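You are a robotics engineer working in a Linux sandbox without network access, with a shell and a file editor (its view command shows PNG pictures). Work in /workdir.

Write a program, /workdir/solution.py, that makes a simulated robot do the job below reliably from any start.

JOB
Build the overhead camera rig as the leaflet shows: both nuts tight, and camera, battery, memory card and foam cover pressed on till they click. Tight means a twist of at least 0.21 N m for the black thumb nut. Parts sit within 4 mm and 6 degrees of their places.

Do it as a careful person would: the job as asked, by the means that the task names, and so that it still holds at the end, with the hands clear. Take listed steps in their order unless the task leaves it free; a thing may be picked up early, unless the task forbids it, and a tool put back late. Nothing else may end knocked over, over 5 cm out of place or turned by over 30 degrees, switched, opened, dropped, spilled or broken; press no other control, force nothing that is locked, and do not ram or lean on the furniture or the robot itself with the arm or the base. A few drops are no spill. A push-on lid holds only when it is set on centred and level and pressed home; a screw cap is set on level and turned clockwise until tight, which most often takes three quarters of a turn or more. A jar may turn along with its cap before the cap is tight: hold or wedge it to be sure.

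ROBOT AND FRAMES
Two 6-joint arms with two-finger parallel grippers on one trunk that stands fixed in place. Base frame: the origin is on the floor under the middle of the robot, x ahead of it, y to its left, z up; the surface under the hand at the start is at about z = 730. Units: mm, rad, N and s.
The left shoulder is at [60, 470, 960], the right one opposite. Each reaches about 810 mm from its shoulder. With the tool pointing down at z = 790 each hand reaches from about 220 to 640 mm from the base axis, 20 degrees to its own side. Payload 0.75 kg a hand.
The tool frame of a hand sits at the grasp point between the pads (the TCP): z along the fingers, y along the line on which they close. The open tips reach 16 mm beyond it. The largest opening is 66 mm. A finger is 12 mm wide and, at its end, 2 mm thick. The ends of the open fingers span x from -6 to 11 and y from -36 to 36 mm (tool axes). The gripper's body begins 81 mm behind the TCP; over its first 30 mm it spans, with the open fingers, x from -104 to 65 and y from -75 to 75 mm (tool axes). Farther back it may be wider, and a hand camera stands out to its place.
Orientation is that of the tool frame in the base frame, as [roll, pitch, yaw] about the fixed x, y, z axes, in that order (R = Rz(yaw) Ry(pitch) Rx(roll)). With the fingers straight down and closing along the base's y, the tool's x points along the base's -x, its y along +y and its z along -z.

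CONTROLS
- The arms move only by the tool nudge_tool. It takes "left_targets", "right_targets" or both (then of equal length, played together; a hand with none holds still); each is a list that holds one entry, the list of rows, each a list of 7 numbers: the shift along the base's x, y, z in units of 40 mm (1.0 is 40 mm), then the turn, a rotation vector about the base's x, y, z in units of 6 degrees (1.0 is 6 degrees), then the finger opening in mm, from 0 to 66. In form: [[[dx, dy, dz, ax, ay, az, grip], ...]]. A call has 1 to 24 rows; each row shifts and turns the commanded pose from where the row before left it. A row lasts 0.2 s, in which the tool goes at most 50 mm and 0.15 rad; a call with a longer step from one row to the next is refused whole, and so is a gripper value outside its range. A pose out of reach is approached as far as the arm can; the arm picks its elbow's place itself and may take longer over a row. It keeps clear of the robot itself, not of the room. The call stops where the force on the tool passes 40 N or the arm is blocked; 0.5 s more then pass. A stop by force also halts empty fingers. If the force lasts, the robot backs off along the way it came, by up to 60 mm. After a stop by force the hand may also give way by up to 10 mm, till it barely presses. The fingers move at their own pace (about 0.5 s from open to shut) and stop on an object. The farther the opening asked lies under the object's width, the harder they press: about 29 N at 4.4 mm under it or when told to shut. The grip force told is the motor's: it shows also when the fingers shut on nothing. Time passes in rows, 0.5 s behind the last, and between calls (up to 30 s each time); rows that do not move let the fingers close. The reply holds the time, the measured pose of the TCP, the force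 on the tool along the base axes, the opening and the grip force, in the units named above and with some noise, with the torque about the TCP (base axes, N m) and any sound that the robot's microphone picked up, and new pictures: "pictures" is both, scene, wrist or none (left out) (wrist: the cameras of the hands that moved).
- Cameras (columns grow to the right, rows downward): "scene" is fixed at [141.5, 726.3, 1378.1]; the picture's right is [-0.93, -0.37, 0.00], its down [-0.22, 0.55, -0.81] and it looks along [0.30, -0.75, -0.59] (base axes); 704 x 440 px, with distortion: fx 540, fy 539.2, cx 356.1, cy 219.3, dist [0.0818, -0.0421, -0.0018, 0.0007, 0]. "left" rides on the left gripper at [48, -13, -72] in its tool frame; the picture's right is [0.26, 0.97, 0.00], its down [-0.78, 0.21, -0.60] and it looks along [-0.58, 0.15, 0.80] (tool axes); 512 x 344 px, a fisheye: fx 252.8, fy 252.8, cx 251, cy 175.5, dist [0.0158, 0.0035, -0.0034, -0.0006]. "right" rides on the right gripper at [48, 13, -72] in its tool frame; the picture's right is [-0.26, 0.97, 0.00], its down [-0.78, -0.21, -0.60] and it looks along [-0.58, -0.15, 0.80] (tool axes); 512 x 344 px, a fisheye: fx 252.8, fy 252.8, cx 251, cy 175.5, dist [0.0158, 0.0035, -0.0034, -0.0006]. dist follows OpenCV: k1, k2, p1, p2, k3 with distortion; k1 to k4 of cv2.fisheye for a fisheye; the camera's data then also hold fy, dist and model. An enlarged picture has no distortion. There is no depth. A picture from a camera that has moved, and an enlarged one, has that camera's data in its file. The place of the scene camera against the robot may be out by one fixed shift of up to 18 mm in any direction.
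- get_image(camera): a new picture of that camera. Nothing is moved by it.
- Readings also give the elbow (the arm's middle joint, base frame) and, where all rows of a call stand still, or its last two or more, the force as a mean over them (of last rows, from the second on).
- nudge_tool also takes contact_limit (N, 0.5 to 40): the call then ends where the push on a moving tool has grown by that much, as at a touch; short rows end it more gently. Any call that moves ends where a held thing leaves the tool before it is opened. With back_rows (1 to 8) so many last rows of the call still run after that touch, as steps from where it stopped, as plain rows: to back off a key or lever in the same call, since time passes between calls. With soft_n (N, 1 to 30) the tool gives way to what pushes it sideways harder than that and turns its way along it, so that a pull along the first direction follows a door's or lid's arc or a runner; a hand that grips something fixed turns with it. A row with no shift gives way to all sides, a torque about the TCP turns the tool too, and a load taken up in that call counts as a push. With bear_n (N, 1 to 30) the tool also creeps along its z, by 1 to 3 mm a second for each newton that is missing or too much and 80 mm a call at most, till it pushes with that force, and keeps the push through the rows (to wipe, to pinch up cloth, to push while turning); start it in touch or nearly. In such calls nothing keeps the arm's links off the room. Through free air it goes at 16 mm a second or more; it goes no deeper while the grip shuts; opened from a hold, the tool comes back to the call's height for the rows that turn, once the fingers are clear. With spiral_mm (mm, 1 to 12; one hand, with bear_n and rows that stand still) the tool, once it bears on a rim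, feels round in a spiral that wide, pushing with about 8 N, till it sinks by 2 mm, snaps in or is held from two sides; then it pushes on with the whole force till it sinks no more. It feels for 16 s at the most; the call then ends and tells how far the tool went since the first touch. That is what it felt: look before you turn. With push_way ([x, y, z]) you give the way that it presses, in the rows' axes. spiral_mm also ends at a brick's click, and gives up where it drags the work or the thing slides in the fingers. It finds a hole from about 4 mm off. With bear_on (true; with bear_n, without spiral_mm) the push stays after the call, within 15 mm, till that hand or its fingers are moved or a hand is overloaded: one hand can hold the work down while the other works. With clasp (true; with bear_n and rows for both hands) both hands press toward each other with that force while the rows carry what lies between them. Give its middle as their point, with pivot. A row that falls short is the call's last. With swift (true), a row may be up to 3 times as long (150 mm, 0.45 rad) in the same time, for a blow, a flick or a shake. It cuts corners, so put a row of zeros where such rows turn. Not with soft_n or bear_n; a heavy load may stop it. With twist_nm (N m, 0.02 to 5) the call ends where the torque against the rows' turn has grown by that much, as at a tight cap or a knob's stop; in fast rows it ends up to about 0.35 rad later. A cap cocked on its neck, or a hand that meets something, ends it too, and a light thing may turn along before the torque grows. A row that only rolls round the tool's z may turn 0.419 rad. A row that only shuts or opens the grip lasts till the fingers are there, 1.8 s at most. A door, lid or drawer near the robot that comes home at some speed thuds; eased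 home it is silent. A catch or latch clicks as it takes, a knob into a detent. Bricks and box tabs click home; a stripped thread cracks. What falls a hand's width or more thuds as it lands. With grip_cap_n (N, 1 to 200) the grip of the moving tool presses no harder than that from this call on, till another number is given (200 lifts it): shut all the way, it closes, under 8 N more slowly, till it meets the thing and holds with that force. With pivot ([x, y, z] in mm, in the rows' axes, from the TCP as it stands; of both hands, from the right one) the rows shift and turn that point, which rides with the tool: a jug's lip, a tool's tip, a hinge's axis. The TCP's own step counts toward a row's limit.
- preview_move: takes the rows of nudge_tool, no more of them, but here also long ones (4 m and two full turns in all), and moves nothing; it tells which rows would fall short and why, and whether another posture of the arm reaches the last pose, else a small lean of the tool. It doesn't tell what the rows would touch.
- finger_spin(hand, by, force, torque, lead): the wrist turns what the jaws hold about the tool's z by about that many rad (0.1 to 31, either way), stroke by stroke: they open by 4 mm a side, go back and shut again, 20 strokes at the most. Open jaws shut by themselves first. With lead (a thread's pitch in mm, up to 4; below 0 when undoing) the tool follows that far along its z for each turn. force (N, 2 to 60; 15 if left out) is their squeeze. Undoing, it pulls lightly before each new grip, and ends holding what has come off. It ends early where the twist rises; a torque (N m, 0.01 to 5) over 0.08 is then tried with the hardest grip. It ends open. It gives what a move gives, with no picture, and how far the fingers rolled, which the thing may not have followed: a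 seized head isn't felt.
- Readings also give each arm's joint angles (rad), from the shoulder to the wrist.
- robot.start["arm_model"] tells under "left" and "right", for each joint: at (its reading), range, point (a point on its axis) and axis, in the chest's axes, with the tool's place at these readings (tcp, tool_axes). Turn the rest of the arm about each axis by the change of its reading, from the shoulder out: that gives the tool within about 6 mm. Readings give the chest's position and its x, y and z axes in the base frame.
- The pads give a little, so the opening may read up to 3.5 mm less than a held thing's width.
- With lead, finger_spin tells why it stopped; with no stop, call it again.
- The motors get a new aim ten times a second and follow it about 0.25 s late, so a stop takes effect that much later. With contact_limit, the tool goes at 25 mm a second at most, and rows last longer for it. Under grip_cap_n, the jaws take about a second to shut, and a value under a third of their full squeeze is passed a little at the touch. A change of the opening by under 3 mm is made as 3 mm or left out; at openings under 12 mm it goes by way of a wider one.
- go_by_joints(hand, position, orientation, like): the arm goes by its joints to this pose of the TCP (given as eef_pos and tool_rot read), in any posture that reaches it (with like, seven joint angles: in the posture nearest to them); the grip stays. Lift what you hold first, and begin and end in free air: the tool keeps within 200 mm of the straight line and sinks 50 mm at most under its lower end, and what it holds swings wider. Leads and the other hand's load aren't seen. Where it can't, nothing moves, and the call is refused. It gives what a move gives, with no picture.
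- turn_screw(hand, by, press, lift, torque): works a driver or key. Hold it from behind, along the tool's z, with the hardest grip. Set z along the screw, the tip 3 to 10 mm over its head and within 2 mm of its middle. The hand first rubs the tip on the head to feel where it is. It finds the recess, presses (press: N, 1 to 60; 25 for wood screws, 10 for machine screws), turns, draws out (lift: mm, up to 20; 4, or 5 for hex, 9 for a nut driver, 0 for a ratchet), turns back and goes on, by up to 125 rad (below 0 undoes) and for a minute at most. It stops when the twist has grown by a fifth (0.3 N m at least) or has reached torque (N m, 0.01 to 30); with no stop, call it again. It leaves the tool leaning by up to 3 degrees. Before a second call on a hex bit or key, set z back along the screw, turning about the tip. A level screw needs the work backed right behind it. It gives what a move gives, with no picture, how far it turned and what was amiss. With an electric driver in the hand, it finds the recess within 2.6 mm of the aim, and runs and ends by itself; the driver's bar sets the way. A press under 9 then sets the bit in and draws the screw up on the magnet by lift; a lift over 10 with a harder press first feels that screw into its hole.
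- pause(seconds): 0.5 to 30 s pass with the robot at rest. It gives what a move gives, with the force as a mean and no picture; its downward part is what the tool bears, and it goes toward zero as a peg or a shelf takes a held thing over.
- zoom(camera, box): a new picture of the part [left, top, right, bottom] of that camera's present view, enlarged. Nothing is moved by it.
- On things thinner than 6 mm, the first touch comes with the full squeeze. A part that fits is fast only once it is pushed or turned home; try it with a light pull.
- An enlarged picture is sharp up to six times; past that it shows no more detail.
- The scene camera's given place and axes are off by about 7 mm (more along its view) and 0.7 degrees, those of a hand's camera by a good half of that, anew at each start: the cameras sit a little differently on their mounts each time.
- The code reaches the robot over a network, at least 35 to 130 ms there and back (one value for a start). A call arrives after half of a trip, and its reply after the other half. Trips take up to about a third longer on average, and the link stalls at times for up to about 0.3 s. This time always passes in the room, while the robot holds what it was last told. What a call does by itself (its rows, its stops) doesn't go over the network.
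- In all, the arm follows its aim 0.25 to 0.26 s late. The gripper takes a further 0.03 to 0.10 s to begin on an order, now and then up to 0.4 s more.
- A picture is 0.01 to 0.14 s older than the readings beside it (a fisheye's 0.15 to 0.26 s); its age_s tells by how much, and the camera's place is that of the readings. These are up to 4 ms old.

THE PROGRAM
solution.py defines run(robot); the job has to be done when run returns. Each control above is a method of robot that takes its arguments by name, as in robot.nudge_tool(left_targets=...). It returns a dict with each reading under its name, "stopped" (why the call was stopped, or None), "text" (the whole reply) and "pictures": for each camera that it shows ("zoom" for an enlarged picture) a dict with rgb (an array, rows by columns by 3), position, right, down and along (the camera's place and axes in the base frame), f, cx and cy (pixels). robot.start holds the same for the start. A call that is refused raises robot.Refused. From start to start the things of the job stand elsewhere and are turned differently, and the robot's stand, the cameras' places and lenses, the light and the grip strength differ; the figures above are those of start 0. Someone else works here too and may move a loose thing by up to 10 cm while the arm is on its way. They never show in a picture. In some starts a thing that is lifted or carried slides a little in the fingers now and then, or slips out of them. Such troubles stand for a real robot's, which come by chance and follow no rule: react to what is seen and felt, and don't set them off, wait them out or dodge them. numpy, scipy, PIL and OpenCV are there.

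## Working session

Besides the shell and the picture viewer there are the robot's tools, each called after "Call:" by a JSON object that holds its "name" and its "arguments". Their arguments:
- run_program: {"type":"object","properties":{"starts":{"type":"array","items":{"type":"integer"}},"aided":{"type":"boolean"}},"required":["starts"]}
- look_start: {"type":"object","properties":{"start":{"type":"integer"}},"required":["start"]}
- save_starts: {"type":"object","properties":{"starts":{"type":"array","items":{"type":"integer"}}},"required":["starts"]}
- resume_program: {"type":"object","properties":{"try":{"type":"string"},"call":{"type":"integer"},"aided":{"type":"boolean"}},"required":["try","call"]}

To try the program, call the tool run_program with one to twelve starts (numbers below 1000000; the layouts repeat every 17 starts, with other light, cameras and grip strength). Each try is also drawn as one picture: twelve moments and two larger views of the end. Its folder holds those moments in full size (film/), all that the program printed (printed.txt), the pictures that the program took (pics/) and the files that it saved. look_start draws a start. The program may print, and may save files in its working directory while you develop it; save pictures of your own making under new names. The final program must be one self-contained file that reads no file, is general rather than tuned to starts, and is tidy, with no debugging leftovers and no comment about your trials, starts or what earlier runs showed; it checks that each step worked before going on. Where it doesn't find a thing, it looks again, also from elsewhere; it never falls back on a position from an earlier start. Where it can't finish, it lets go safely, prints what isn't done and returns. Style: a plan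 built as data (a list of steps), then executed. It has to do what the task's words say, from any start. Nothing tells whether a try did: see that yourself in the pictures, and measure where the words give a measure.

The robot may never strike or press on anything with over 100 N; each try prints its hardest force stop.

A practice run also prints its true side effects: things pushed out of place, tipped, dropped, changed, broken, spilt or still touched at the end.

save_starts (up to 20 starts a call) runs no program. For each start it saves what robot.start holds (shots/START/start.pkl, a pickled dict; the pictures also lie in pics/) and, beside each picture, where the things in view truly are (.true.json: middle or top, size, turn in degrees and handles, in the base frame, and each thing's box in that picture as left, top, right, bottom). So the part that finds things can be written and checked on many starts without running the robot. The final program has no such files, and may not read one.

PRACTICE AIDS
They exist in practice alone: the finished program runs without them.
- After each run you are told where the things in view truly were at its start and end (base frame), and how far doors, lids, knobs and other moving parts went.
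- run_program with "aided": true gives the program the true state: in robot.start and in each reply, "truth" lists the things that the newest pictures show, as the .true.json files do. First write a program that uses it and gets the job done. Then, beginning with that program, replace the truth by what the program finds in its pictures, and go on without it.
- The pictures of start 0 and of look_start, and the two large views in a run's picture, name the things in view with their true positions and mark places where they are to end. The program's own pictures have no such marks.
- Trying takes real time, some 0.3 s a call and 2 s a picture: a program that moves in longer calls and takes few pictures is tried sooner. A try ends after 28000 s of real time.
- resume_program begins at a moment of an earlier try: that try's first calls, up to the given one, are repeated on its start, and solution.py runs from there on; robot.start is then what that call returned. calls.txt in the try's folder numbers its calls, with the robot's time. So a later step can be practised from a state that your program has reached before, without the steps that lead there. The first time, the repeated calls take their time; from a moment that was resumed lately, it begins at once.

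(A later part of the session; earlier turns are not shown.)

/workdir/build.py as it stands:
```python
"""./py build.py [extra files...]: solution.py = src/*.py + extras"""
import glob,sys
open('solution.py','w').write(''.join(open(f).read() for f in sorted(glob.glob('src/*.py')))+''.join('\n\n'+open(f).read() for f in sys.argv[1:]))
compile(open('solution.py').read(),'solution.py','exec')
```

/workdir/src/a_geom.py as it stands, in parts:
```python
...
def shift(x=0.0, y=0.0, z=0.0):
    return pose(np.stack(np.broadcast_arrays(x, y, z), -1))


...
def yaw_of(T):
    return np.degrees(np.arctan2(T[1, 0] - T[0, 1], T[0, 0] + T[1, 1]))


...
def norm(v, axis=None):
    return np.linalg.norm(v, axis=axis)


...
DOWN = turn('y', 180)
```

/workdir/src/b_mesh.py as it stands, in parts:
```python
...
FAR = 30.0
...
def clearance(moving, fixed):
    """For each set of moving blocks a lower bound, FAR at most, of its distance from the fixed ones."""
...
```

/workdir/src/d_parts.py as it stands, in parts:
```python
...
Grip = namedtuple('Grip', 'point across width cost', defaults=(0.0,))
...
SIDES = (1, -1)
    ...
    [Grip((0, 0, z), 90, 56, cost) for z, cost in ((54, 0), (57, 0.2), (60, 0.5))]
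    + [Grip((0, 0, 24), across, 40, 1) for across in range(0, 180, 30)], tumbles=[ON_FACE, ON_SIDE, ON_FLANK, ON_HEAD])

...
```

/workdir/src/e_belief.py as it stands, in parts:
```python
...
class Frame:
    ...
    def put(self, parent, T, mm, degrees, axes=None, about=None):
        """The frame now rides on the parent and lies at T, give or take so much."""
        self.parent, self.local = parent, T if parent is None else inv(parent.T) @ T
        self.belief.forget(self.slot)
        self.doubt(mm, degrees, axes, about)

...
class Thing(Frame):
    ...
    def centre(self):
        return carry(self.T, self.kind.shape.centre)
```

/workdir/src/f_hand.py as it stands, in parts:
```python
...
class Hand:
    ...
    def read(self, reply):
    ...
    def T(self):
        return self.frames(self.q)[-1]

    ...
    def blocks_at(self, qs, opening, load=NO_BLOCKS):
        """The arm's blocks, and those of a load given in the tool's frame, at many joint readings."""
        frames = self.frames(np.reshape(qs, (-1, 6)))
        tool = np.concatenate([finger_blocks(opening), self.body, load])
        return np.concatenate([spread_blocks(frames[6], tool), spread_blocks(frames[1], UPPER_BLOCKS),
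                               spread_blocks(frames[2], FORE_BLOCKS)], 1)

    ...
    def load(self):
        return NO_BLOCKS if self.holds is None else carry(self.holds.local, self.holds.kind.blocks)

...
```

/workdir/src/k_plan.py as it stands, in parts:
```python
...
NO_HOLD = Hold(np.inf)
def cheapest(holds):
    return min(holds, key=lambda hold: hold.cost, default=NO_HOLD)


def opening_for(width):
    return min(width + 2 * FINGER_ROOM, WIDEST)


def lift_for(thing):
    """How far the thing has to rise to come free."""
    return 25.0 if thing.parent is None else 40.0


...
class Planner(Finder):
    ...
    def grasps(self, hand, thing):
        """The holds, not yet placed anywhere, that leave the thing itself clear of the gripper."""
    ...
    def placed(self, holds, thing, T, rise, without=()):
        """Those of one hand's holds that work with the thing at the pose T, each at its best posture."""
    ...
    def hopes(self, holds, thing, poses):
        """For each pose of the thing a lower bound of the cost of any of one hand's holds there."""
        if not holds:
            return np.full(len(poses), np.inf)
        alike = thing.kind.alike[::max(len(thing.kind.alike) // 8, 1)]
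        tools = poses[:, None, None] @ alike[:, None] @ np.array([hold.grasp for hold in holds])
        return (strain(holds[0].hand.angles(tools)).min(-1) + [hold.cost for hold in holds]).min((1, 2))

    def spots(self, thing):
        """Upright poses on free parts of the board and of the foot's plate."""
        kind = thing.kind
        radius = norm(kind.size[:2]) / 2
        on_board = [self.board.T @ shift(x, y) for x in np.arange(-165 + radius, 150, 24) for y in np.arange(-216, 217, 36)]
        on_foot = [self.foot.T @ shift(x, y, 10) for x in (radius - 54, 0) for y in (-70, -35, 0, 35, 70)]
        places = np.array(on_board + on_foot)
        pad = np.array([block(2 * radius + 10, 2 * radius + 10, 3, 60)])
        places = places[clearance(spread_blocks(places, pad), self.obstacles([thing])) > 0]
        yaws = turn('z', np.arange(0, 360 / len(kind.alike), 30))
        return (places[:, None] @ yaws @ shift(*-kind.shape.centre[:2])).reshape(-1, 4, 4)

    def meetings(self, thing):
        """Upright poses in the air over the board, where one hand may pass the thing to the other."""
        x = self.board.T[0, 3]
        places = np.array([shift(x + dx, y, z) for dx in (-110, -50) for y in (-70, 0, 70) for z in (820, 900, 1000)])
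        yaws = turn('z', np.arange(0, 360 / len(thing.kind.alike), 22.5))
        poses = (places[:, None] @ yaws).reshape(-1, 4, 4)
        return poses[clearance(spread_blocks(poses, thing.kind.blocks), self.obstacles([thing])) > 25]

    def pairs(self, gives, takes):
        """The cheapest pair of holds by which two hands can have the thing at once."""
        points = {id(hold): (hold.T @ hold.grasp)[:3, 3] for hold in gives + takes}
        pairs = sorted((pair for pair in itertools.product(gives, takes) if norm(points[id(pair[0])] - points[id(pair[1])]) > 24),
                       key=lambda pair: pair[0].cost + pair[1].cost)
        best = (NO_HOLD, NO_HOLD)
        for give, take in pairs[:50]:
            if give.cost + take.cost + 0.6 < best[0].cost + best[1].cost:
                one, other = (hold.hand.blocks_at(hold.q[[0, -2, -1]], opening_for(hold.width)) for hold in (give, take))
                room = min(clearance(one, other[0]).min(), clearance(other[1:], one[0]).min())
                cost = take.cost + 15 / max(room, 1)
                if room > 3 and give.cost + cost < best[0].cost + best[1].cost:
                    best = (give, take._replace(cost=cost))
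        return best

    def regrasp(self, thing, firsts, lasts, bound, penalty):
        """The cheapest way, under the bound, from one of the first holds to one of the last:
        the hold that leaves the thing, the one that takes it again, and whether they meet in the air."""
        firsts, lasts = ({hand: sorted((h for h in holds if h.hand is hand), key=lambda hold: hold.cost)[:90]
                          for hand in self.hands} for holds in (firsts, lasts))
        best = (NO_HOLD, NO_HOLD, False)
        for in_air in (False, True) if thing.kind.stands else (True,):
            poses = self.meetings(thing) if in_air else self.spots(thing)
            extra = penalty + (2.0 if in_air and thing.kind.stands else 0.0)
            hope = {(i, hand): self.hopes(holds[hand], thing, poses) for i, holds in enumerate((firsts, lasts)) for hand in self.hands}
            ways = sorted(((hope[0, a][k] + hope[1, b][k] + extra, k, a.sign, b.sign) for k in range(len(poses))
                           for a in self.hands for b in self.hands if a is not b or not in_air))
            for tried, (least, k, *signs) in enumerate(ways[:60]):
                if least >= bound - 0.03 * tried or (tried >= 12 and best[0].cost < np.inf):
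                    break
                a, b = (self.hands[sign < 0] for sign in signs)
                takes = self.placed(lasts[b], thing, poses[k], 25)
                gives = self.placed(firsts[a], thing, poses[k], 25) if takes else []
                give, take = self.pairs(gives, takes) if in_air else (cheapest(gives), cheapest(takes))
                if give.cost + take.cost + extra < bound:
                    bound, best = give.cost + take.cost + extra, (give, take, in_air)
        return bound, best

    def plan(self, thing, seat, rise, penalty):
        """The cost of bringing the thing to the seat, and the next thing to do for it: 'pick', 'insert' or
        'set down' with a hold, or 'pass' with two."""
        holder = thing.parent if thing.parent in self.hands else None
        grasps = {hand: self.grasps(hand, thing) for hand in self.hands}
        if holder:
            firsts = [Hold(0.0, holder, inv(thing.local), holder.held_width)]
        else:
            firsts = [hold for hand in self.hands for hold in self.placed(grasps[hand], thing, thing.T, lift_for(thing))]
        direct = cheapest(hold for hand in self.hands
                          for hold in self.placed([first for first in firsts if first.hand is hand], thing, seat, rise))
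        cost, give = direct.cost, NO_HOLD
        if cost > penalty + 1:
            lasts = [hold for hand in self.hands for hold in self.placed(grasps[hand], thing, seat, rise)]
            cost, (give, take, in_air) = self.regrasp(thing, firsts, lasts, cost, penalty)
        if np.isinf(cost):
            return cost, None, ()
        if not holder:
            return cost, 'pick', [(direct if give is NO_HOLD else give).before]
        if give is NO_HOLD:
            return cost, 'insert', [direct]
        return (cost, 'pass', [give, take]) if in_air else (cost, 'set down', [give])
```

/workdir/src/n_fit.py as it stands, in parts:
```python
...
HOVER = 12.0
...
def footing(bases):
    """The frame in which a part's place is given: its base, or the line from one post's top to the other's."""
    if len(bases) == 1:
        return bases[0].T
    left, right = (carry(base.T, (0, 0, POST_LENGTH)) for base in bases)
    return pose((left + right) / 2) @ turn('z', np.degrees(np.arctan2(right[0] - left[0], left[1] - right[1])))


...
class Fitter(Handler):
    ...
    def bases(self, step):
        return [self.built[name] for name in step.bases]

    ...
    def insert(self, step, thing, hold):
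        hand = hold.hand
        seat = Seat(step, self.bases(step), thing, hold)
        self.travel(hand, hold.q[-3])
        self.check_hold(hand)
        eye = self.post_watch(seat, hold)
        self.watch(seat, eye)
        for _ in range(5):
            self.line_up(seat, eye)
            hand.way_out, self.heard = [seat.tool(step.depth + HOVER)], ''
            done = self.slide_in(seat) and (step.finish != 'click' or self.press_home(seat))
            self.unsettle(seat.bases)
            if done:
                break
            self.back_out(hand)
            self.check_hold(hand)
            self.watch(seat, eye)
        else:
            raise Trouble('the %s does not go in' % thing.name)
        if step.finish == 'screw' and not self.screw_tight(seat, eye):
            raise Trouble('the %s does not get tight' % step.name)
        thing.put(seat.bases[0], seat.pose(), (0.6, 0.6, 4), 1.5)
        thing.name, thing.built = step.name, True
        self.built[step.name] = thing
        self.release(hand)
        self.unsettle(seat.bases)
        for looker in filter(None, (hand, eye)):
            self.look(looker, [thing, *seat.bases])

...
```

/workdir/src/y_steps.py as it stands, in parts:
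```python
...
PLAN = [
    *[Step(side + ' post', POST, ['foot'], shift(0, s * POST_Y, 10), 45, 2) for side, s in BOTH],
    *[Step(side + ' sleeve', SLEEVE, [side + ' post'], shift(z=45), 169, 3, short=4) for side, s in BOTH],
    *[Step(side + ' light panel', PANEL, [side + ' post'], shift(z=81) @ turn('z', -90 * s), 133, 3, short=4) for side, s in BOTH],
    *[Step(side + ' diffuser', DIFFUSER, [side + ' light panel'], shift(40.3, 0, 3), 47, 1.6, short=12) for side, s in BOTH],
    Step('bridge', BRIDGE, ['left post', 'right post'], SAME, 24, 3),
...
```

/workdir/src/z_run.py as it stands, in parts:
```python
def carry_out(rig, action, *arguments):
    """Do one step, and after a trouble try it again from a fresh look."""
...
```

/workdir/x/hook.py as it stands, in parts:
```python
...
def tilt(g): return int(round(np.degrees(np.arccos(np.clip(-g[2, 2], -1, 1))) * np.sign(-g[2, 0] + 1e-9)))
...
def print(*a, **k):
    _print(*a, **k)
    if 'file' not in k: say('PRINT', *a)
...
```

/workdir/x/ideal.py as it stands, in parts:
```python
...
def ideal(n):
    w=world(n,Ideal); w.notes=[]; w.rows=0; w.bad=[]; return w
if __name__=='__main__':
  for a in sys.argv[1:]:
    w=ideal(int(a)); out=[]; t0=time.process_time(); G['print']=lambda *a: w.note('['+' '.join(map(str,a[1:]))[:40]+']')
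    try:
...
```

```bash
cd /workdir && cat > x/why.py <<'EOF'
exec(open('x/ideal.py').read().split("if __name__=='__main__':\n  for a in sys.argv[1:]:\n    w=ideal")[0])
for a in sys.argv[1:]:
    n,k=map(int,a.split(',')); w=ideal(n); carry_out(w,w.draw_foot)
    for st in PLAN[:k]:
        t=[t for t in w.things if t.kind is st.kind and not t.built][0]; b=w.bases(st); t.put(b[0],footing(b)@st.place,.3,.3); t.built=True; w.built[st.name]=t
    st=PLAN[k]; seat=shift(z=st.short)@footing(w.bases(st))@st.place
    for t in [t for t in w.things if t.kind is st.kind and not t.built]:
        print(n,st.name,'at',t.T[:3,3],round(yaw_of(t.T)),'seat',seat[:3,3],'near',[(u.name,(u.centre-t.centre)[:2].round()) for u in w.things if u is not t and norm(u.centre-t.centre)<110])
        for hand in w.hands:
            g=w.grasps(hand,t); f=lambda H:' '.join('%s/%d/%.1f'%(','.join('%d'%x for x in np.r_[h.grasp[1:3,3],yaw_of(h.grasp@DOWN) if 0 else np.degrees(np.arctan2(h.grasp[1,1],h.grasp[0,1]))]),tilt(h.grasp),h.cost) for h in sorted(H,key=lambda h:h.cost)[:7])+' (%d)'%len(H)
            print(' ',hand.side,'firsts',f(w.placed(g,t,t.T,lift_for(t))))
            print(' ',hand.side,'lasts ',f(w.placed(g,t,seat,st.depth+HOVER-st.short)))
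EOF
./py x/why.py 0,11 1,11 2,11 4,13
```

```text
0 lens at [ 486.02 -254.89  741.99] 1 seat [506.  -33.  909.8] near [('sleeve', array([23., 72.])), ('microphone', array([105.,  -3.]))]
  left firsts  (0)
  left lasts  0,57,-90/-68/0.9 0,60,-90/-68/1.0 0,54,-90/-68/1.1 0,60,-90/-75/1.3 0,57,-90/-60/1.4 0,60,90/75/1.4 0,60,-90/-60/1.5 (11)
  right firsts 0,54,90/68/0.3 0,54,90/60/0.4 0,57,90/68/0.5 0,54,90/53/0.6 0,57,90/60/0.6 0,54,-90/-52/0.6 0,57,90/53/0.8 (32)
  right lasts  0,57,-90/-68/0.7 0,60,-90/-68/0.8 0,57,-90/-60/0.8 0,60,-90/-60/0.9 0,54,-90/-68/0.9 0,60,-90/-52/1.0 0,60,-90/-75/1.2 (16)
1 lens at [ 485.02 -242.    741.99] 0 seat [484.72 -35.28 909.8 ] near [('camera', array([  -9., -100.])), ('sleeve', array([ 6., 57.])), ('post', array([ 6., 57.])), ('microphone', array([104.,  -5.]))]
  left firsts  (0)
  left lasts  0,57,-90/-68/0.8 0,60,-90/-68/1.0 0,54,-90/-68/1.0 0,57,-90/-60/1.2 0,60,-90/-60/1.2 0,60,-90/-75/1.3 0,60,90/75/1.4 (12)
  right firsts  (0)
  right lasts  0,57,-90/-68/0.6 0,60,-90/-68/0.8 0,57,-90/-60/0.8 0,60,-90/-60/0.9 0,54,-90/-68/0.9 0,60,-90/-52/1.0 0,60,-90/-45/1.1 (17)
2 lens at [ 578.01 -275.37  741.99] 174 seat [570.  -53.  909.8] near [('sleeve', array([-11.,  73.])), ('microphone', array([100., -16.]))]
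  left firsts  (0)
  left lasts   (0)
  right firsts  (0)
  right lasts  0,57,-90/-68/0.7 0,60,-90/-68/0.8 0,57,-90/-60/0.9 0,54,-90/-68/0.9 0,60,-90/-60/0.9 0,60,-90/-52/1.1 0,60,-90/-75/1.2 (16)
4 memory card at [ 638. -310.  748.] 0 seat [529.36   5.65 980.8 ] near [('tray', array([0., 0.])), ('microphone', array([ 0., 50.])), ('battery', array([  0., -50.]))]
  left firsts  (0)
  left lasts  0,34,90/-68/0.7 0,34,90/-75/0.8 0,30,90/-68/0.8 0,38,90/-68/0.8 0,38,90/-75/0.9 0,34,90/-60/0.9 0,38,90/75/1.0 (21)
  right firsts 0,34,90/-23/0.8 0,34,90/-30/0.8 0,34,90/-15/0.8 0,34,90/60/0.9 0,38,90/60/1.0 0,34,90/15/1.0 0,38,90/23/1.0 (40)
  right lasts  0,34,90/-68/0.7 0,34,90/-75/0.8 0,30,90/-68/0.9 0,38,90/-75/0.9 0,38,90/-68/0.9 0,38,90/75/1.0 0,38,90/83/1.1 (18)
```

```bash
cd /workdir && echo '{"until": 17}' > opt.json && ./py build.py x/hook.py
```

```text
(no output)
```

Call:
{"name": "run_program", "arguments": {"starts": [3]}}

```text
start 3: the program ran to its end; ended at 83 s after 71 calls; force stops 0; side effects: none; picture: runs/028_start3/film.png
truly, at the start (base frame, mm): rig foot middle [518.0, -70.0, 769.0], turned -90.0 degrees; rig post middle [588.0, 260.0, 854.0], turned -90.0 degrees; spacer sleeve middle [284.0, -42.0, 760.0], turned 157.0 degrees; light panel middle [482.0, 164.0, 767.0], turned 142.0 degrees; diffuser middle [363.0, 281.0, 778.0], turned -90.0 degrees; rig post middle [588.0, 180.0, 854.0], turned -90.0 degrees; spacer sleeve middle [290.0, -98.0, 760.0], turned 158.0 degrees; light panel middle [487.0, 282.0, 767.0], turned -76.0 degrees; diffuser middle [363.0, 231.0, 778.0], turned -90.0 degrees; camera bridge middle [368.0, -70.0, 769.0], turned -90.0 degrees; camera lens middle [482.0, -305.0, 773.0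], turned -90.0 degrees; microphone middle [588.0, -310.0, 784.0], turned -90.0 degrees; black thumb nut middle [297.0, -174.0, 750.0], turned 136.0 degrees; black thumb nut middle [296.0, -320.0, 750.0], turned 163.0 degrees; film camera middle [480.0, -451.0, 763.0], turned 111.0 degrees; camera battery middle [588.0, -410.0, 771.0], turned -90.0 degrees
truly, at the end (base frame, mm): rig foot middle [518.0, -70.0, 769.0], turned -90.0 degrees; rig post middle [518.0, 80.0, 859.0], turned -90.0 degrees; spacer sleeve middle [284.0, -42.0, 760.0], turned 157.0 degrees; light panel middle [482.0, 164.0, 767.0], turned 142.0 degrees; diffuser middle [363.0, 281.0, 778.0], turned -90.0 degrees; rig post middle [588.0, 180.0, 854.0], turned -90.0 degrees; spacer sleeve middle [290.0, -98.0, 760.0], turned 158.0 degrees; light panel middle [487.0, 282.0, 767.0], turned -76.0 degrees; diffuser middle [363.0, 231.0, 778.0], turned -90.0 degrees; camera bridge middle [368.0, -70.0, 769.0], turned -90.0 degrees; camera lens middle [482.0, -305.0, 773.0], turned -90.0 degrees; black thumb nut middle [297.0, -174.0, 750.0], turned 136.0 degrees; black thumb nut middle [296.0, -320.0, 750.0], turned 163.0 degrees; film camera middle [480.0, -451.0, 763.0], turned 111.0 degrees; camera battery middle [588.0, -410.0, 771.0], turned -90.0 degrees; foam cover middle [371.0, -446.0, 761.0], turned 4.0 degrees
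trouble: no way is seen to bring the right post to its place
trouble: no way is seen to bring the right post to its place
trouble: no way is seen to bring the right post to its place
trouble: no way is seen to bring the right post to its place
trouble: no way is seen to bring the right post to its place
trouble: no way is seen to bring the right post to its place
Traceback (most recent call last):
  File "solution.py", line 2120, in run
    carry_out(rig, *([rig.survey], [rig.draw_foot])[k] if k < 0 else (rig.mount, PLAN[k]))
    ~~~~~~~~~^^^^^^^^^^^^^^^^^^^^^^^^^^^^^^^^^^^^^^^^^^^^^^^^^^^^^^^^^^^^^^^^^^^^^^^^^^^^^
  File "solution.py", line 2000, in carry_out
    raise Lost('gave up after repeated trouble')
<run_path>.Lost: gave up after repeated trouble
```

```bash
cd /workdir && cat > x/st.py <<'EOF'
"""state(run,k): a saved rig, offline; ideal harness"""
exec(open('x/ideal.py').read().split("if __name__=='__main__':\n  for a in sys.argv[1:]:\n    w=ideal")[0])
def state(run,k,cls=None):
    class U(pickle.Unpickler):
        def persistent_load(s,p): return None if p=='link' else G[p]
        def find_class(s,m,n): return (lambda name:G[name]) if n=='eval' else super().find_class(m,n)
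    d=run if '/' in str(run) else glob.glob('runs/%03d_*'%run)[0]
    w=U(open('%s/state/%02d.pkl'%(d,k),'rb')).load()[0]
    w.__class__=cls or Ideal; w.notes=[]; w.rows=0; w.bad=[]
    return w
def hs(H,n=7): return ' '.join('%s/%d/%.1f'%(','.join('%d'%round(x) for x in np.r_[h.grasp[1:3,3],np.degrees(np.arctan2(h.grasp[1,1],h.grasp[0,1]))]),tilt(h.grasp),h.cost) for h in sorted(H,key=lambda h:h.cost)[:n])+' (%d)'%len(H)
def why(w,st,n=7):
    seat=shift(z=st.short)@footing(w.bases(st))@st.place
    for t in [t for t in w.things if t.kind is st.kind and not t.built]:
        print(st.name,'at',t.T[:3,3],round(yaw_of(t.T)),'seat',seat[:3,3],'near',[(u.name,(u.centre-t.centre)[:2].round()) for u in w.things if u is not t and norm(u.centre-t.centre)<110])
        for hand in w.hands:
            g=w.grasps(hand,t)
            print(' ',hand.side,'firsts',hs(w.placed(g,t,t.T,lift_for(t)),n))
            print(' ',hand.side,'lasts ',hs(w.placed(g,t,seat,st.depth+HOVER-st.short),n))
EOF
./py - <<'EOF'
exec(open('x/st.py').read())
w=state(28,3); why(w,PLAN[1],12)
for t in w.things: print(t.name,t.centre.round(),round(yaw_of(t.T)),t.known)
EOF
```

```text
right post at [587.46 180.21 747.36] -1 seat [ 514.53 -219.25  752.17] near [('post rack', array([ 0., 40.]))]
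  left firsts 0,120,90/-52/0.3 0,120,90/53/0.3 0,120,90/-45/0.3 0,120,90/45/0.3 0,120,90/-60/0.3 0,120,90/60/0.3 0,120,90/68/0.3 0,120,90/38/0.3 0,120,90/75/0.4 0,120,90/-68/0.4 0,120,90/30/0.4 0,145,90/-52/0.5 (71)
  left lasts   (0)
  right firsts  (0)
  right lasts  0,120,90/83/0.1 0,120,90/23/0.1 0,120,90/30/0.1 0,120,90/75/0.1 0,120,90/38/0.1 0,120,90/-45/0.1 0,120,90/45/0.1 0,120,90/-52/0.1 0,120,90/53/0.1 0,120,90/-60/0.1 0,120,90/60/0.1 0,120,90/68/0.1 (86)
board [461. -69. 736.] 0 True
bridge [365. -68. 769.] 0 True
foot [515. -69. 770.] 0 True
camera [ 475. -451.  763.] -159 True
light panel [482. 164. 767.] 142 True
light panel [487. 282. 767.] -76 True
lens [ 478. -304.  772.] 0 True
sleeve [287. -96. 760.] 67 True
sleeve [281. -39. 760.] 67 True
foam cover [ 366. -444.  759.] 0 True
nut [ 293. -172.  750.] 0 True
nut [ 291. -318.  749.] 0 True
post rack [588. 220. 756.] -1 True
left post [516.  81. 861.] 0 True
post [587. 180. 854.] -1 True
diffuser rack [363. 257. 754.] -1 True
diffuser [363. 283. 776.] 89 True
diffuser [362. 233. 778.] 90 True
tray [ 584. -360.  751.] 0 True
microphone [ 584. -310.  784.] 0 True
memory card [ 584. -360.  767.] -1 True
battery [ 583. -411.  770.] 0 True
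```

```bash
cd /workdir && python3 - <<'EOF'
p='src/k_plan.py'; s=open(p).read()
a=s.index("    def pairs(self"); b=s.index("    def plan(self")
s=s[:a]+'''    def pairs(self, gives, takes):
        """The cheapest pair of holds by which two hands can have the thing at once."""
        def blocks(hold):
            return hold.hand.blocks_at(hold.q[[0, -2, -1]], opening_for(hold.width))

        best = (NO_HOLD, NO_HOLD)
        if not gives or not takes:
            return best
        costs, bodies = np.array([take.cost for take in takes]), np.array([blocks(take) for take in takes])
        points = np.array([(take.T @ take.grasp)[:3, 3] for take in takes])
        for give in sorted(gives, key=lambda hold: hold.cost):
            k = np.flatnonzero((give.cost + costs + 0.6 < best[0].cost + best[1].cost)
                               & (norm(points - (give.T @ give.grasp)[:3, 3], 1) > 24))
            room, body = np.full(len(k), FAR), blocks(give)
            for mine, theirs in ((0, 0), (0, 1), (1, 0), (0, 2), (2, 0)):
                room = np.minimum(room, clearance(bodies[k, theirs], body[mine]))
                k, room = k[room > 3], room[room > 3]
            total = costs[k] + 15 / room
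            if len(k) and give.cost + total.min() < best[0].cost + best[1].cost:
                best = (give, takes[k[total.argmin()]]._replace(cost=total.min()))
        return best

    def regrasp(self, thing, firsts, lasts, bound, penalty):
        """The cheapest way, under the bound, from one of the first holds to one of the last:
        the hold that leaves the thing, the one that takes it again, and whether they meet in the air."""
        firsts, lasts = ({hand: sorted((h for h in holds if h.hand is hand), key=lambda hold: hold.cost)[:90]
                          for hand in self.hands} for holds in (firsts, lasts))
        best = (NO_HOLD, NO_HOLD, False)
        for in_air in (False, True) if thing.kind.stands else (True,):
            poses = self.meetings(thing) if in_air else self.spots(thing)
            extra = penalty + (2.0 if in_air and thing.kind.stands else 0.0)
            hope = {(i, hand): self.hopes(holds[hand], thing, poses) for i, holds in enumerate((firsts, lasts)) for hand in self.hands}
            ways = [(hope[0, a][k] + hope[1, b][k] + extra, poses[k], a, b) for k in range(len(poses))
                    for a in self.hands for b in self.hands if a is not b or not in_air]
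            ways.sort(key=lambda way: way[0] + 0.6 * self.chance.random())
            fruitful = 0
            for least, T, a, b in ways[:40 if in_air else 250]:
                if least < bound - 0.1 and fruitful < 6:
                    takes = self.placed(lasts[b], thing, T, 25)
                    gives = self.placed(firsts[a], thing, T, 25) if takes else []
                    give, take = self.pairs(gives, takes) if in_air else (cheapest(gives), cheapest(takes))
                    fruitful += give.cost + take.cost < 5
                    if give.cost + take.cost + extra < bound:
                        bound, best = give.cost + take.cost + extra, (give, take, in_air)
        return bound, best

'''+s[b:]
s=s.replace("np.arange(-216, 217, 36)","np.arange(-324, 325, 36)")
open(p,'w').write(s)
p='src/d_parts.py'; s=open(p).read()
s=s.replace('''    + [Grip((0, 0, 24), across, 40, 1) for across in range(0, 180, 30)], tumbles''','''    + [Grip((0, s * 19, z), 0, 56, 0.8) for s in SIDES for z in (54, 58)]
    + [Grip((0, 0, 24), across, 40, 1) for across in range(0, 180, 30)], tumbles''')
open(p,'w').write(s)
EOF
sed -i 's/except Lost as e: out\[-1\]+=.*/except Lost as e: out[-1]+=" ".join(w.notes[:3])+" LOST"/' x/ideal.py
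(./py x/ideal.py 0 1 2 3 4 5 6 7 8 > v/a.txt 2>&1 & ./py x/ideal.py 9 10 11 12 13 14 15 16 > v/b.txt 2>&1; wait); cat v/a.txt v/b.txt | cut -c1-600
```

```text
0 cpu 13s rows 1441 foot [506. -33.]->[506. -33.] | lp:l23 c0.1 | rp:l-23 ~r90 c0.2 | ls:l0 _ l53 c0.9 | rs:l-30 _ r60 c0.2 | llp:l38 c0.3 | rlp:l8 _ r45 c0.1 | ld:l53 c0.7 | rd:l45 ~r68 c0.4 | b:r-23 c0.3 | ln:r60 c1.3 swing[6, -30] | rn:r-45 c0.3 swing[42, -48] | l:r30 _ r-60 c0.4 | c:r45 c0.3 | mc:[no way is seen to bring the memory card ] [no way is seen to bring the memory card ] [no way is seen to bring the memory card ] LOST
1 cpu 13s rows 1158 foot [513.  -7.]->[485. -35.] | lp:l23 c0.1 | rp:l30 ~r83 c0.2 | ls:l-30 _ l53 c0.9 | rs:r23 _ r53 c0.9 | llp:l30 c0.5 | rlp:l38 _ r45 c0.1 | ld:l53 c0.7 | rd:l45 ~r68 c0.4 | b:r-23 c0.2 | ln:r53 c1.5 swing[18, -30] | rn:r-15 c0.5 swing[60, -48] | l:r30 _ r-37 c0.9 | c:r-30 c0.4 | mc:[no way is seen to bring the memory card ] [no way is seen to bring the memory card ] [no way is seen to bring the memory card ] LOST
2 cpu 9s rows 1439 foot [610. -53.]->[570. -53.] | lp:l75 c0.2 | rp:l45 ~r98 c0.4 | ls:l60 c0.3 | rs:r53 c0.9 | llp:l-8 _ l53 c0.3 | rlp:l38 ~r75 c0.2 | ld:l60 c0.5 | rd:l53 ~r60 c0.6 | b:r-45 c0.2 | ln:r-37 _ l-45 c0.4 swing[24, -30] | rn:r-45 c0.3 swing[30, -36] | l:r30 _ r-60 c0.7 | c:r53 c1.1 | mc:r68 c0.8 | b:r68 c0.7 | m:r38 c0.2 | fc:r38 c0.2
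3 cpu 9s rows 1431 foot [518. -70.]->[518. -70.] | lp:l75 c0.2 | rp:l-68 ~r90 c0.2 | ls:l0 _ l53 c0.9 | rs:r0 _ r53 c0.8 | llp:l38 c0.3 | rlp:l23 _ r38 c0.4 | ld:l53 c0.7 | rd:l38 ~r68 c0.3 | b:r-23 c0.2 | ln:l-45 c0.4 swing[30, -36] | rn:r-37 c0.4 swing[42, -54] | l:r-52 c0.5 | c:r-37 c0.3 | mc:r60 c0.8 | b:r68 c0.7 | m:r23 c0.1 | fc:r-45 c0.2
4 cpu 14s rows 1323 foot [568. -20.]->[529. -30.] | lp:l75 c0.2 | rp:l30 ~r83 c0.2 | ls:l60 c0.3 | rs:l-8 _ r53 c0.9 | llp:l-8 _ l45 c0.2 | rlp:l45 _ r45 c0.1 | ld:l60 c0.5 | rd:l53 ~r60 c0.6 | b:r-45 c0.2 | ln:r-45 _ l-45 c0.4 swing[30, -42] | rn:r-45 c0.3 swing[36, -48] | l:r38 _ r-60 c0.7 | c:r45 c0.6 | mc:[no way is seen to bring the memory card ] [no way is seen to bring the memory card ] [no way is seen to bring the memory card ] LOST
5 cpu 10s rows 1487 foot [518. -70.]->[518. -70.] | lp:l75 c0.2 | rp:l-68 ~r90 c0.2 | ls:l-8 _ l53 c0.9 | rs:r-15 _ r53 c0.8 | llp:l-8 _ l45 c0.2 | rlp:l-15 _ r38 c0.4 | ld:l53 c0.7 | rd:l38 ~r68 c0.3 | b:r-23 c0.2 | ln:l-45 c0.4 swing[30, -36] | rn:r-37 c0.4 swing[42, -54] | l:r-52 c0.5 | c:r45 c0.3 | mc:r60 c0.8 | b:r68 c0.7 | m:r23 c0.1 | fc:r-45 c0.2
6 cpu 12s rows 1234 foot [518. -20.]->[497. -41.] | lp:l83 c0.1 | rp:l30 ~r83 c0.2 | ls:l-30 _ l53 c0.9 | rs:r0 _ r53 c0.9 | llp:l45 c0.2 | rlp:l45 _ r45 c0.1 | ld:l53 c0.7 | rd:l45 ~r68 c0.4 | b:r-23 c0.2 | ln:r53 c1.6 swing[18, -30] | rn:r-37 c0.4 swing[48, -48] | l:r30 _ r-52 c0.5 | c:r-30 c0.6 | mc:[no way is seen to bring the memory card ] [no way is seen to bring the memory card ] [no way is seen to bring the memory card ] LOST
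7 cpu 7s rows 1439 foot [518. -70.]->[518. -70.] | lp:l75 c0.2 | rp:l-68 ~r90 c0.2 | ls:l53 c0.9 | rs:r53 c0.8 | llp:l30 c0.7 | rlp:l-8 _ r38 c0.4 | ld:l53 c0.7 | rd:l30 ~r75 c0.3 | b:r-23 c0.2 | ln:r53 c1.4 swing[36, -24] | rn:r-23 c0.5 swing[54, -54] | l:r-52 c0.5 | c:r-37 c0.3 | mc:r60 c0.8 | b:r68 c0.7 | m:r23 c0.1 | fc:r-45 c0.2
8 cpu 14s rows 1367 foot [568. -20.]->[529. -30.] | lp:l75 c0.2 | rp:l30 ~r83 c0.2 | ls:l53 c0.9 | rs:r-15 _ r53 c0.9 | llp:l-8 _ l53 c0.2 | rlp:l45 _ r45 c0.1 | ld:l60 c0.5 | rd:l53 ~r60 c0.6 | b:r-45 c0.2 | ln:r-45 _ l-45 c0.4 swing[30, -42] | rn:r-15 c0.7 swing[42, -48] | l:r30 _ r-60 c0.7 | c:r0 _ r45 c0.6 | mc:[no way is seen to bring the memory card ] [no way is seen to bring the memory card ] [no way is seen to bring the memory card ] LOST
9 cpu 11s rows 1292 foot [568. -20.]->[529. -30.] | lp:l75 c0.2 | rp:l-30 ~r90 c0.2 | ls:l60 c0.3 | rs:l0 _ r53 c0.9 | llp:l30 c0.6 | rlp:l45 _ r45 c0.1 | ld:l60 c0.5 | rd:l53 ~r60 c0.6 | b:r-45 c0.2 | ln:l-45 c0.4 swing[30, -42] | rn:r-45 c0.3 swing[36, -48] | l:r30 _ r-60 c0.7 | c:r45 c0.6 | mc:[no way is seen to bring the memory card ] [no way is seen to bring the memory card ] [no way is seen to bring the memory card ] LOST
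10 cpu 15s rows 1366 foot [559. -20.]->[520. -30.] | lp:l75 c0.2 | rp:l30 ~r83 c0.2 | ls:l53 c0.9 | rs:l-30 _ r-52 c1.3 | llp:l-8 _ l45 c0.2 | rlp:l45 _ r45 c0.1 | ld:l60 c0.5 | rd:l53 ~r60 c0.5 | b:r-45 c0.2 | ln:r-45 _ l-45 c0.4 swing[24, -48] | rn:r-45 c0.3 swing[42, -54] | l:r30 _ r-52 c0.5 | c:r0 _ r45 c0.4 | mc:[no way is seen to bring the memory card ] [no way is seen to bring the memory card ] [no way is seen to bring the memory card ] LOST
11 cpu 8s rows 1335 foot [568. -12.]->[533. -32.] | lp:l83 c0.2 | rp:l38 ~r98 c0.2 | ls:l53 c0.9 | rs:r60 c0.3 | llp:l23 c1.8 | rlp:l15 ~r75 c0.2 | ld:l60 c0.5 | rd:l53 ~r60 c0.5 | b:r-45 c0.2 | ln:l-45 c0.4 swing[24, -36] | rn:r-45 c0.3 swing[30, -54] | l:r-45 c0.9 | c:r45 c0.5 | mc:r68 c0.8 | b:r68 c0.7 | m:r45 c0.2 | fc:r-37 c0.2
12 cpu 13s rows 1375 foot [568. -20.]->[529. -30.] | lp:l75 c0.2 | rp:l-30 ~r90 c0.2 | ls:l53 c0.9 | rs:r60 c0.3 | llp:l-8 _ l45 c0.2 | rlp:l45 _ r45 c0.1 | ld:l60 c0.5 | rd:l53 ~r60 c0.6 | b:r-45 c0.2 | ln:r-30 _ l-37 c0.4 swing[24, -30] | rn:r-15 c0.7 swing[42, -48] | l:r-52 c0.6 | c:r-8 _ r45 c0.6 | mc:[no way is seen to bring the memory card ] [no way is seen to bring the memory card ] [no way is seen to bring the memory card ] LOST
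13 cpu 9s rows 1382 foot [564. -63.]->[524. -63.] | lp:l75 c0.2 | rp:l-68 ~r90 c0.2 | ls:l53 c1.0 | rs:r53 c0.9 | llp:l-8 _ l53 c0.3 | rlp:l8 _ r38 c0.3 | ld:l53 c0.6 | rd:l45 ~r68 c0.3 | b:r-23 c0.2 | ln:r53 c2.9 swing[12, -18] | rn:r-37 c0.4 swing[54, -48] | l:r-45 c0.7 | c:r-37 c0.3 | mc:r68 c0.7 | b:r68 c0.7 | m:r23 c0.1 | fc:r-37 c0.1
14 cpu 11s rows 1125 foot [568. -20.]->[529. -30.] | lp:l83 c0.2 | rp:l38 ~r98 c0.2 | ls:l53 c0.9 | rs:r60 c0.3 | llp:l38 c0.3 | rlp:l38 ~r75 c0.2 | ld:l60 c0.5 | rd:l53 ~r60 c0.6 | b:r-45 c0.2 | ln:l-45 c0.4 swing[30, -42] | rn:r8 c0.9 swing[60, -60] | l:r23 _ r-52 c0.6 | c:r45 c0.6 | mc:[no way is seen to bring the memory card ] [no way is seen to bring the memory card ] [no way is seen to bring the memory card ] LOST
15 cpu 11s rows 1376 foot [576. -67.]->[536. -67.] | lp:l75 c0.2 | rp:l-68 ~r90 c0.2 | ls:l53 c1.0 | rs:r53 c0.9 | llp:l-8 _ l53 c0.4 | rlp:l8 _ r38 c0.3 | ld:l53 c0.7 | rd:l45 ~r68 c0.3 | b:r-23 c0.3 | ln:r-37 _ l-37 c0.5 swing[18, -30] | rn:r-37 c0.4 swing[48, -48] | l:r-52 c0.5 | c:r-37 c0.4 | mc:r68 c0.7 | b:r68 c0.7 | m:r30 c0.1 | fc:r-37 c0.1
16 cpu 8s rows 1457 foot [564. -24.]->[525. -34.] | lp:l83 c0.2 | rp:l38 ~r98 c0.2 | ls:l60 c0.3 | rs:r60 c0.3 | llp:l-8 _ l45 c0.2 | rlp:l0 _ r45 c0.3 | ld:l60 c0.5 | rd:l53 ~r60 c0.5 | b:r-45 c0.2 | ln:r60 c1.5 swing[18, -12] | rn:r-37 c0.4 swing[48, -36] | l:r-60 c0.7 | c:r0 _ r45 c0.5 | mc:r68 c0.7 | b:r68 c0.7 | m:r38 c0.1 | fc:r-45 c0.2
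```

```bash
cd /workdir && cat > x/why.py <<'EOF'
exec(open('x/st.py').read())
for a in sys.argv[1:]:
    n,k=map(int,a.split(',')); w=ideal(n); carry_out(w,w.draw_foot)
    for st in PLAN[:k]:
        t=[t for t in w.things if t.kind is st.kind and not t.built][0]; b=w.bases(st); t.put(b[0],footing(b)@st.place,.3,.3); t.built=True; w.built[st.name]=t
    why(w,PLAN[k],60)
EOF
./py x/why.py 4,13 0,13 | grep -v left; ls v | head -50; ls runs/010_start3 runs/010_start3/pics | head -20
```

```text
memory card at [ 638. -310.  748.] 0 seat [529.36   5.65 980.8 ] near [('tray', array([0., 0.])), ('microphone', array([ 0., 50.])), ('battery', array([  0., -50.]))]
  right firsts 0,34,90/-23/0.8 0,34,90/-30/0.8 0,34,90/-15/0.8 0,34,90/60/0.9 0,38,90/60/1.0 0,34,90/15/1.0 0,38,90/23/1.0 0,38,90/15/1.0 0,38,90/-23/1.0 0,34,90/23/1.1 0,34,90/8/1.1 0,38,90/30/1.1 0,38,90/-30/1.1 0,30,90/-30/1.1 0,38,90/-15/1.1 0,34,90/-8/1.1 0,34,90/-37/1.1 0,38,90/68/1.2 0,34,90/30/1.2 0,38,90/8/1.2 0,34,90/-52/1.2 0,30,90/-37/1.2 0,30,90/-52/1.3 0,30,90/-23/1.3 0,34,90/53/1.3 0,38,90/-8/1.4 0,38,90/38/1.4 0,38,90/-37/1.4 0,38,90/53/1.4 0,38,90/-52/1.4 0,30,90/-45/1.5 0,34,90/68/1.5 0,34,90/38/1.5 0,34,90/-45/1.5 0,30,90/-15/1.6 0,38,90/-45/1.8 0,38,90/45/1.8 0,30,90/60/1.8 0,34,90/45/1.8 0,30,90/-8/2.0 (40)
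  right lasts  0,34,90/-68/0.7 0,34,90/-75/0.8 0,30,90/-68/0.9 0,38,90/-75/0.9 0,38,90/-68/0.9 0,38,90/75/1.0 0,38,90/83/1.1 0,34,90/-60/1.1 0,38,90/-82/1.2 0,38,90/68/1.3 0,38,90/-60/1.3 0,34,90/75/1.4 0,30,90/-60/1.7 0,38,90/60/1.8 0,34,90/83/1.9 0,30,90/-75/2.2 0,38,90/90/2.5 0,34,90/68/3.1 (18)
memory card at [ 586.03 -308.12  748.  ] 1 seat [506.63   2.99 980.8 ] near [('tray', array([0., 0.])), ('microphone', array([-1., 50.])), ('battery', array([  1., -50.]))]
  right firsts 0,34,90/0/0.7 0,34,90/-15/0.7 0,34,90/60/0.7 0,34,90/8/0.8 0,34,90/-23/0.8 0,34,90/-8/0.8 0,38,90/60/0.9 0,34,90/15/0.9 0,38,90/8/0.9 0,38,90/15/0.9 0,38,90/0/1.0 0,34,90/-30/1.0 0,34,90/-52/1.0 0,38,90/23/1.0 0,38,90/-15/1.0 0,38,90/-23/1.0 0,38,90/-8/1.0 0,30,90/-52/1.1 0,34,90/23/1.1 0,34,90/53/1.1 0,38,90/68/1.1 0,38,90/53/1.2 0,38,90/-52/1.2 0,38,90/30/1.2 0,38,90/-30/1.2 0,30,90/-30/1.3 0,30,90/-45/1.3 0,30,90/-23/1.3 0,34,90/30/1.4 0,34,90/-45/1.4 0,34,90/68/1.4 0,30,90/0/1.5 0,30,90/-15/1.5 0,34,90/-37/1.5 0,30,90/-37/1.6 0,38,90/-45/1.7 0,38,90/45/1.7 0,30,90/-8/1.7 0,34,90/45/1.7 0,30,90/60/1.7 0,38,90/38/1.8 0,38,90/-37/1.8 0,34,90/38/1.9 (43)
  right lasts  0,34,90/-68/0.6 0,34,90/-75/0.8 0,30,90/-68/0.8 0,38,90/-68/0.8 0,34,90/-60/0.8 0,38,90/-75/0.9 0,38,90/-60/1.0 0,38,90/75/1.0 0,38,90/83/1.0 0,38,90/-82/1.1 0,38,90/68/1.2 0,34,90/75/1.4 0,34,90/-52/1.4 0,30,90/-60/1.5 0,38,90/60/1.5 0,38,90/-52/1.5 0,34,90/83/1.9 0,30,90/-75/2.1 0,38,90/53/2.3 0,38,90/90/2.5 0,34,90/68/3.0 (21)
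a.txt
b.txt
m1.png
m2.png
runs/010_start3:
calls.txt
film
film.png
log.pkl
pics
printed.txt
solution.py

runs/010_start3/pics:
000_left.json
000_left.png
000_right.json
000_right.png
000_scene.json
000_scene.png
003_zoom.json
003_zoom.png
006_zoom.json
006_zoom.png
```

```bash
cd /workdir && sed -i 's/thing.put(seat.bases\[0\], seat.pose(), (0.6, 0.6, 4), 1.5)/thing.put(seat.bases[0], footing(seat.bases) @ step.place, (0.6, 0.6, 4), 1.5)/' src/n_fit.py && (./py x/ideal.py 0 1 2 3 4 5 6 7 8 > v/a.txt 2>&1 & ./py x/ideal.py 9 10 11 12 13 14 15 16 > v/b.txt 2>&1; wait); cat v/a.txt v/b.txt | sed 's/lp:l[0-9]* c0.[0-9] | rp:[^|]*|//; s/foot.*->//' | cut -c1-420;  ./py build.py x/hook.py
```

```text
0 cpu 11s rows 1625 [506. -33.] |  ls:l0 _ l53 c0.9 | rs:l-30 _ r60 c0.2 | llp:l38 c0.3 | rlp:l8 _ r45 c0.2 | ld:l53 c0.7 | rd:l30 ~r75 c0.3 | b:r-23 c0.3 | ln:r60 c1.3 swing[6, -30] | rn:r-45 c0.3 swing[42, -48] | l:r-60 c0.4 | c:r45 c0.3 | mc:r68 c0.7 | b:r-52 c0.4 | m:r30 c0.1 | fc:r-37 c0.1
1 cpu 10s rows 1388 [485. -35.] |  ls:l-30 _ l53 c0.9 | rs:r23 _ r53 c0.9 | llp:l30 c0.5 | rlp:l0 _ r45 c0.2 | ld:l53 c0.7 | rd:l45 ~r68 c0.4 | b:r-23 c0.2 | ln:r53 c1.5 swing[18, -30] | rn:r-15 c0.5 swing[60, -48] | l:r-37 c2.3 | c:r-30 c0.4 | mc:r-52 c0.5 | b:r-52 c0.3 | m:r30 c0.1 | fc:r-37 c0.1
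2 cpu 10s rows 1447 [570. -53.] |  ls:l60 c0.3 | rs:r53 c0.9 | llp:l-8 _ l53 c0.3 | rlp:l38 ~r75 c0.3 | ld:l60 c0.5 | rd:l53 ~r60 c0.6 | b:r-45 c0.2 | ln:r-37 _ l-45 c0.4 swing[24, -30] | rn:r-45 c0.3 swing[30, -36] | l:r30 _ r-60 c0.7 | c:r53 c1.1 | mc:r68 c0.8 | b:r68 c0.7 | m:r38 c0.2 | fc:r38 c0.2
3 cpu 10s rows 1369 [518. -70.] |  ls:l0 _ l53 c0.9 | rs:r0 _ r53 c0.8 | llp:l38 c0.3 | rlp:l23 _ r38 c0.2 | ld:l53 c0.7 | rd:l45 ~r68 c0.4 | b:r-23 c0.2 | ln:l-45 c0.4 swing[30, -36] | rn:r-37 c0.4 swing[42, -54] | l:r-52 c0.5 | c:r-37 c0.3 | mc:r60 c0.8 | b:r68 c0.7 | m:r23 c0.1 | fc:r-37 c0.1
4 cpu 17s rows 1519 [529. -30.] |  ls:l60 c0.3 | rs:l-8 _ r53 c0.9 | llp:l-8 _ l45 c0.2 | rlp:l-8 _ r68 c0.2 ROUTE-FAIL(3s) | ld:l60 c0.5 | rd:l53 ~r60 c0.5 | b:r-45 c0.2 | ln:r-45 _ l-45 c0.4 swing[30, -42] | rn:r-45 c0.3 swing[36, -48] | l:r-45 c0.9 | c:r45 c0.6 | mc:r68 c0.8 | b:r68 c0.7 | m:r30 c0.1 | fc:r-45 c0.2
5 cpu 11s rows 1457 [518. -70.] |  ls:l-8 _ l53 c0.9 | rs:r-15 _ r53 c0.8 | llp:l-8 _ l45 c0.2 | rlp:l-15 _ r38 c0.2 | ld:l53 c0.7 | rd:l30 ~r75 c0.3 | b:r-23 c0.2 | ln:l-45 c0.4 swing[30, -36] | rn:r-37 c0.4 swing[42, -54] | l:r-52 c0.5 | c:r45 c0.3 | mc:r60 c0.8 | b:r68 c0.7 | m:r23 c0.1 | fc:r-37 c0.1
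6 cpu 10s rows 1422 [497. -41.] |  ls:l-30 _ l53 c0.9 | rs:r0 _ r53 c0.9 | llp:l45 c0.2 | rlp:l-15 _ r45 c0.2 | ld:l53 c0.7 | rd:l30 ~r75 c0.3 | b:r-23 c0.2 | ln:r53 c1.6 swing[18, -30] | rn:r-37 c0.4 swing[48, -48] | l:r-37 c2.4 | c:r-30 c0.6 | mc:r-52 c0.5 | b:r-52 c0.3 | m:r23 c0.1 | fc:r-37 c0.1
7 cpu 9s rows 1384 [518. -70.] |  ls:l53 c0.9 | rs:r53 c0.8 | llp:l30 c0.7 | rlp:l-8 _ r38 c0.2 | ld:l53 c0.7 | rd:l30 ~r75 c0.3 | b:r-23 c0.2 | ln:r53 c1.4 swing[36, -24] | rn:r-23 c0.5 swing[54, -54] | l:r-52 c0.5 | c:r-37 c0.3 | mc:r60 c0.8 | b:r68 c0.7 | m:r23 c0.1 | fc:r-37 c0.1
8 cpu 15s rows 1577 [529. -30.] |  ls:l53 c0.9 | rs:r-15 _ r53 c0.9 | llp:l-8 _ l53 c0.2 | rlp:l8 _ r68 c0.2 | ld:l60 c0.5 | rd:l53 ~r60 c0.5 | b:r-45 c0.2 | ln:r-45 _ l-45 c0.4 swing[30, -42] | rn:r-15 c0.7 swing[42, -48] | l:r75 c0.8 | c:r0 _ r45 c0.6 | mc:r68 c0.8 | b:r68 c0.7 | m:r30 c0.1 | fc:r-45 c0.2
9 cpu 11s rows 1483 [529. -30.] |  ls:l60 c0.3 | rs:l0 _ r53 c0.9 | llp:l30 c0.6 | rlp:l8 _ r68 c0.2 | ld:l60 c0.5 | rd:l53 ~r60 c0.5 | b:r-45 c0.2 | ln:l-45 c0.4 swing[30, -42] | rn:r-45 c0.3 swing[36, -48] | l:r75 c0.8 | c:r45 c0.6 | mc:r68 c0.8 | b:r68 c0.7 | m:r30 c0.1 | fc:r-45 c0.2
10 cpu 14s rows 1624 [520. -30.] |  ls:l53 c0.9 | rs:l-30 _ r-52 c1.3 | llp:l-8 _ l45 c0.2 | rlp:l0 _ r68 c0.2 | ld:l60 c0.5 | rd:l53 ~r60 c0.5 | b:r-45 c0.2 | ln:r-45 _ l-45 c0.4 swing[24, -48] | rn:r-45 c0.3 swing[42, -54] | l:r-37 _ r-52 c0.5 | c:r0 _ r45 c0.4 | mc:r68 c0.7 | b:r68 c0.7 | m:r30 c0.1 | fc:r-45 c0.1
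11 cpu 7s rows 1385 [533. -32.] |  ls:l53 c0.9 | rs:r60 c0.3 | llp:l23 c1.8 | rlp:l15 ~r75 c0.2 | ld:l60 c0.5 | rd:l53 ~r60 c0.5 | b:r-45 c0.2 | ln:l-45 c0.4 swing[24, -36] | rn:r-45 c0.3 swing[30, -54] | l:r-45 c0.9 | c:r45 c0.5 | mc:r68 c0.8 | b:r68 c0.7 | m:r30 c0.1 | fc:r-37 c0.2
12 cpu 12s rows 1593 [529. -30.] |  ls:l53 c0.9 | rs:r60 c0.3 | llp:l-8 _ l45 c0.2 | rlp:l8 _ r68 c0.2 | ld:l60 c0.5 | rd:l53 ~r60 c0.5 | b:r-45 c0.2 | ln:r-37 _ l-45 c0.4 swing[30, -42] | rn:r-15 c0.7 swing[42, -48] | l:r-52 c0.6 | c:r0 _ r45 c0.6 | mc:r68 c0.8 | b:r68 c0.7 | m:r30 c0.1 | fc:r-45 c0.2
13 cpu 9s rows 1361 [524. -63.] |  ls:l53 c1.0 | rs:r53 c0.9 | llp:l-8 _ l53 c0.3 | rlp:l8 _ r38 c0.2 | ld:l53 c0.6 | rd:l45 ~r68 c0.4 | b:r-23 c0.2 | ln:r53 c2.9 swing[12, -18] | rn:r-37 c0.4 swing[54, -48] | l:r-45 c0.7 | c:r-37 c0.3 | mc:r68 c0.7 | b:r68 c0.7 | m:r23 c0.1 | fc:r-45 c0.1
14 cpu 9s rows 1396 [529. -30.] |  ls:l53 c0.9 | rs:r60 c0.3 | llp:l38 c0.3 | rlp:l38 _ r45 c0.2 | ld:l60 c0.5 | rd:l53 ~r60 c0.5 | b:r-45 c0.2 | ln:l-45 c0.4 swing[30, -42] | rn:r8 c0.9 swing[60, -60] | l:r53 _ r-60 c0.7 | c:r45 c0.6 | mc:r68 c0.8 | b:r68 c0.7 | m:r30 c0.1 | fc:r-45 c0.2
15 cpu 11s rows 1382 [536. -67.] |  ls:l53 c1.0 | rs:r53 c0.9 | llp:l-8 _ l53 c0.4 | rlp:l8 _ r38 c0.2 | ld:l53 c0.7 | rd:l45 ~r68 c0.4 | b:r-23 c0.3 | ln:r-37 _ l-37 c0.5 swing[18, -30] | rn:r-37 c0.4 swing[48, -48] | l:r-60 c0.4 | c:r-37 c0.4 | mc:r68 c0.7 | b:r68 c0.7 | m:r30 c0.1 | fc:r-37 c0.1
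16 cpu 10s rows 1405 [525. -34.] |  ls:l60 c0.3 | rs:r60 c0.3 | llp:l-8 _ l45 c0.2 | rlp:l0 _ r45 c0.2 | ld:l60 c0.5 | rd:l53 ~r60 c0.5 | b:r-45 c0.2 | ln:r60 c1.5 swing[18, -12] | rn:r-37 c0.4 swing[48, -36] | l:r-60 c0.7 | c:r0 _ r45 c0.5 | mc:r68 c0.7 | b:r68 c0.7 | m:r30 c0.1 | fc:r-45 c0.2
```

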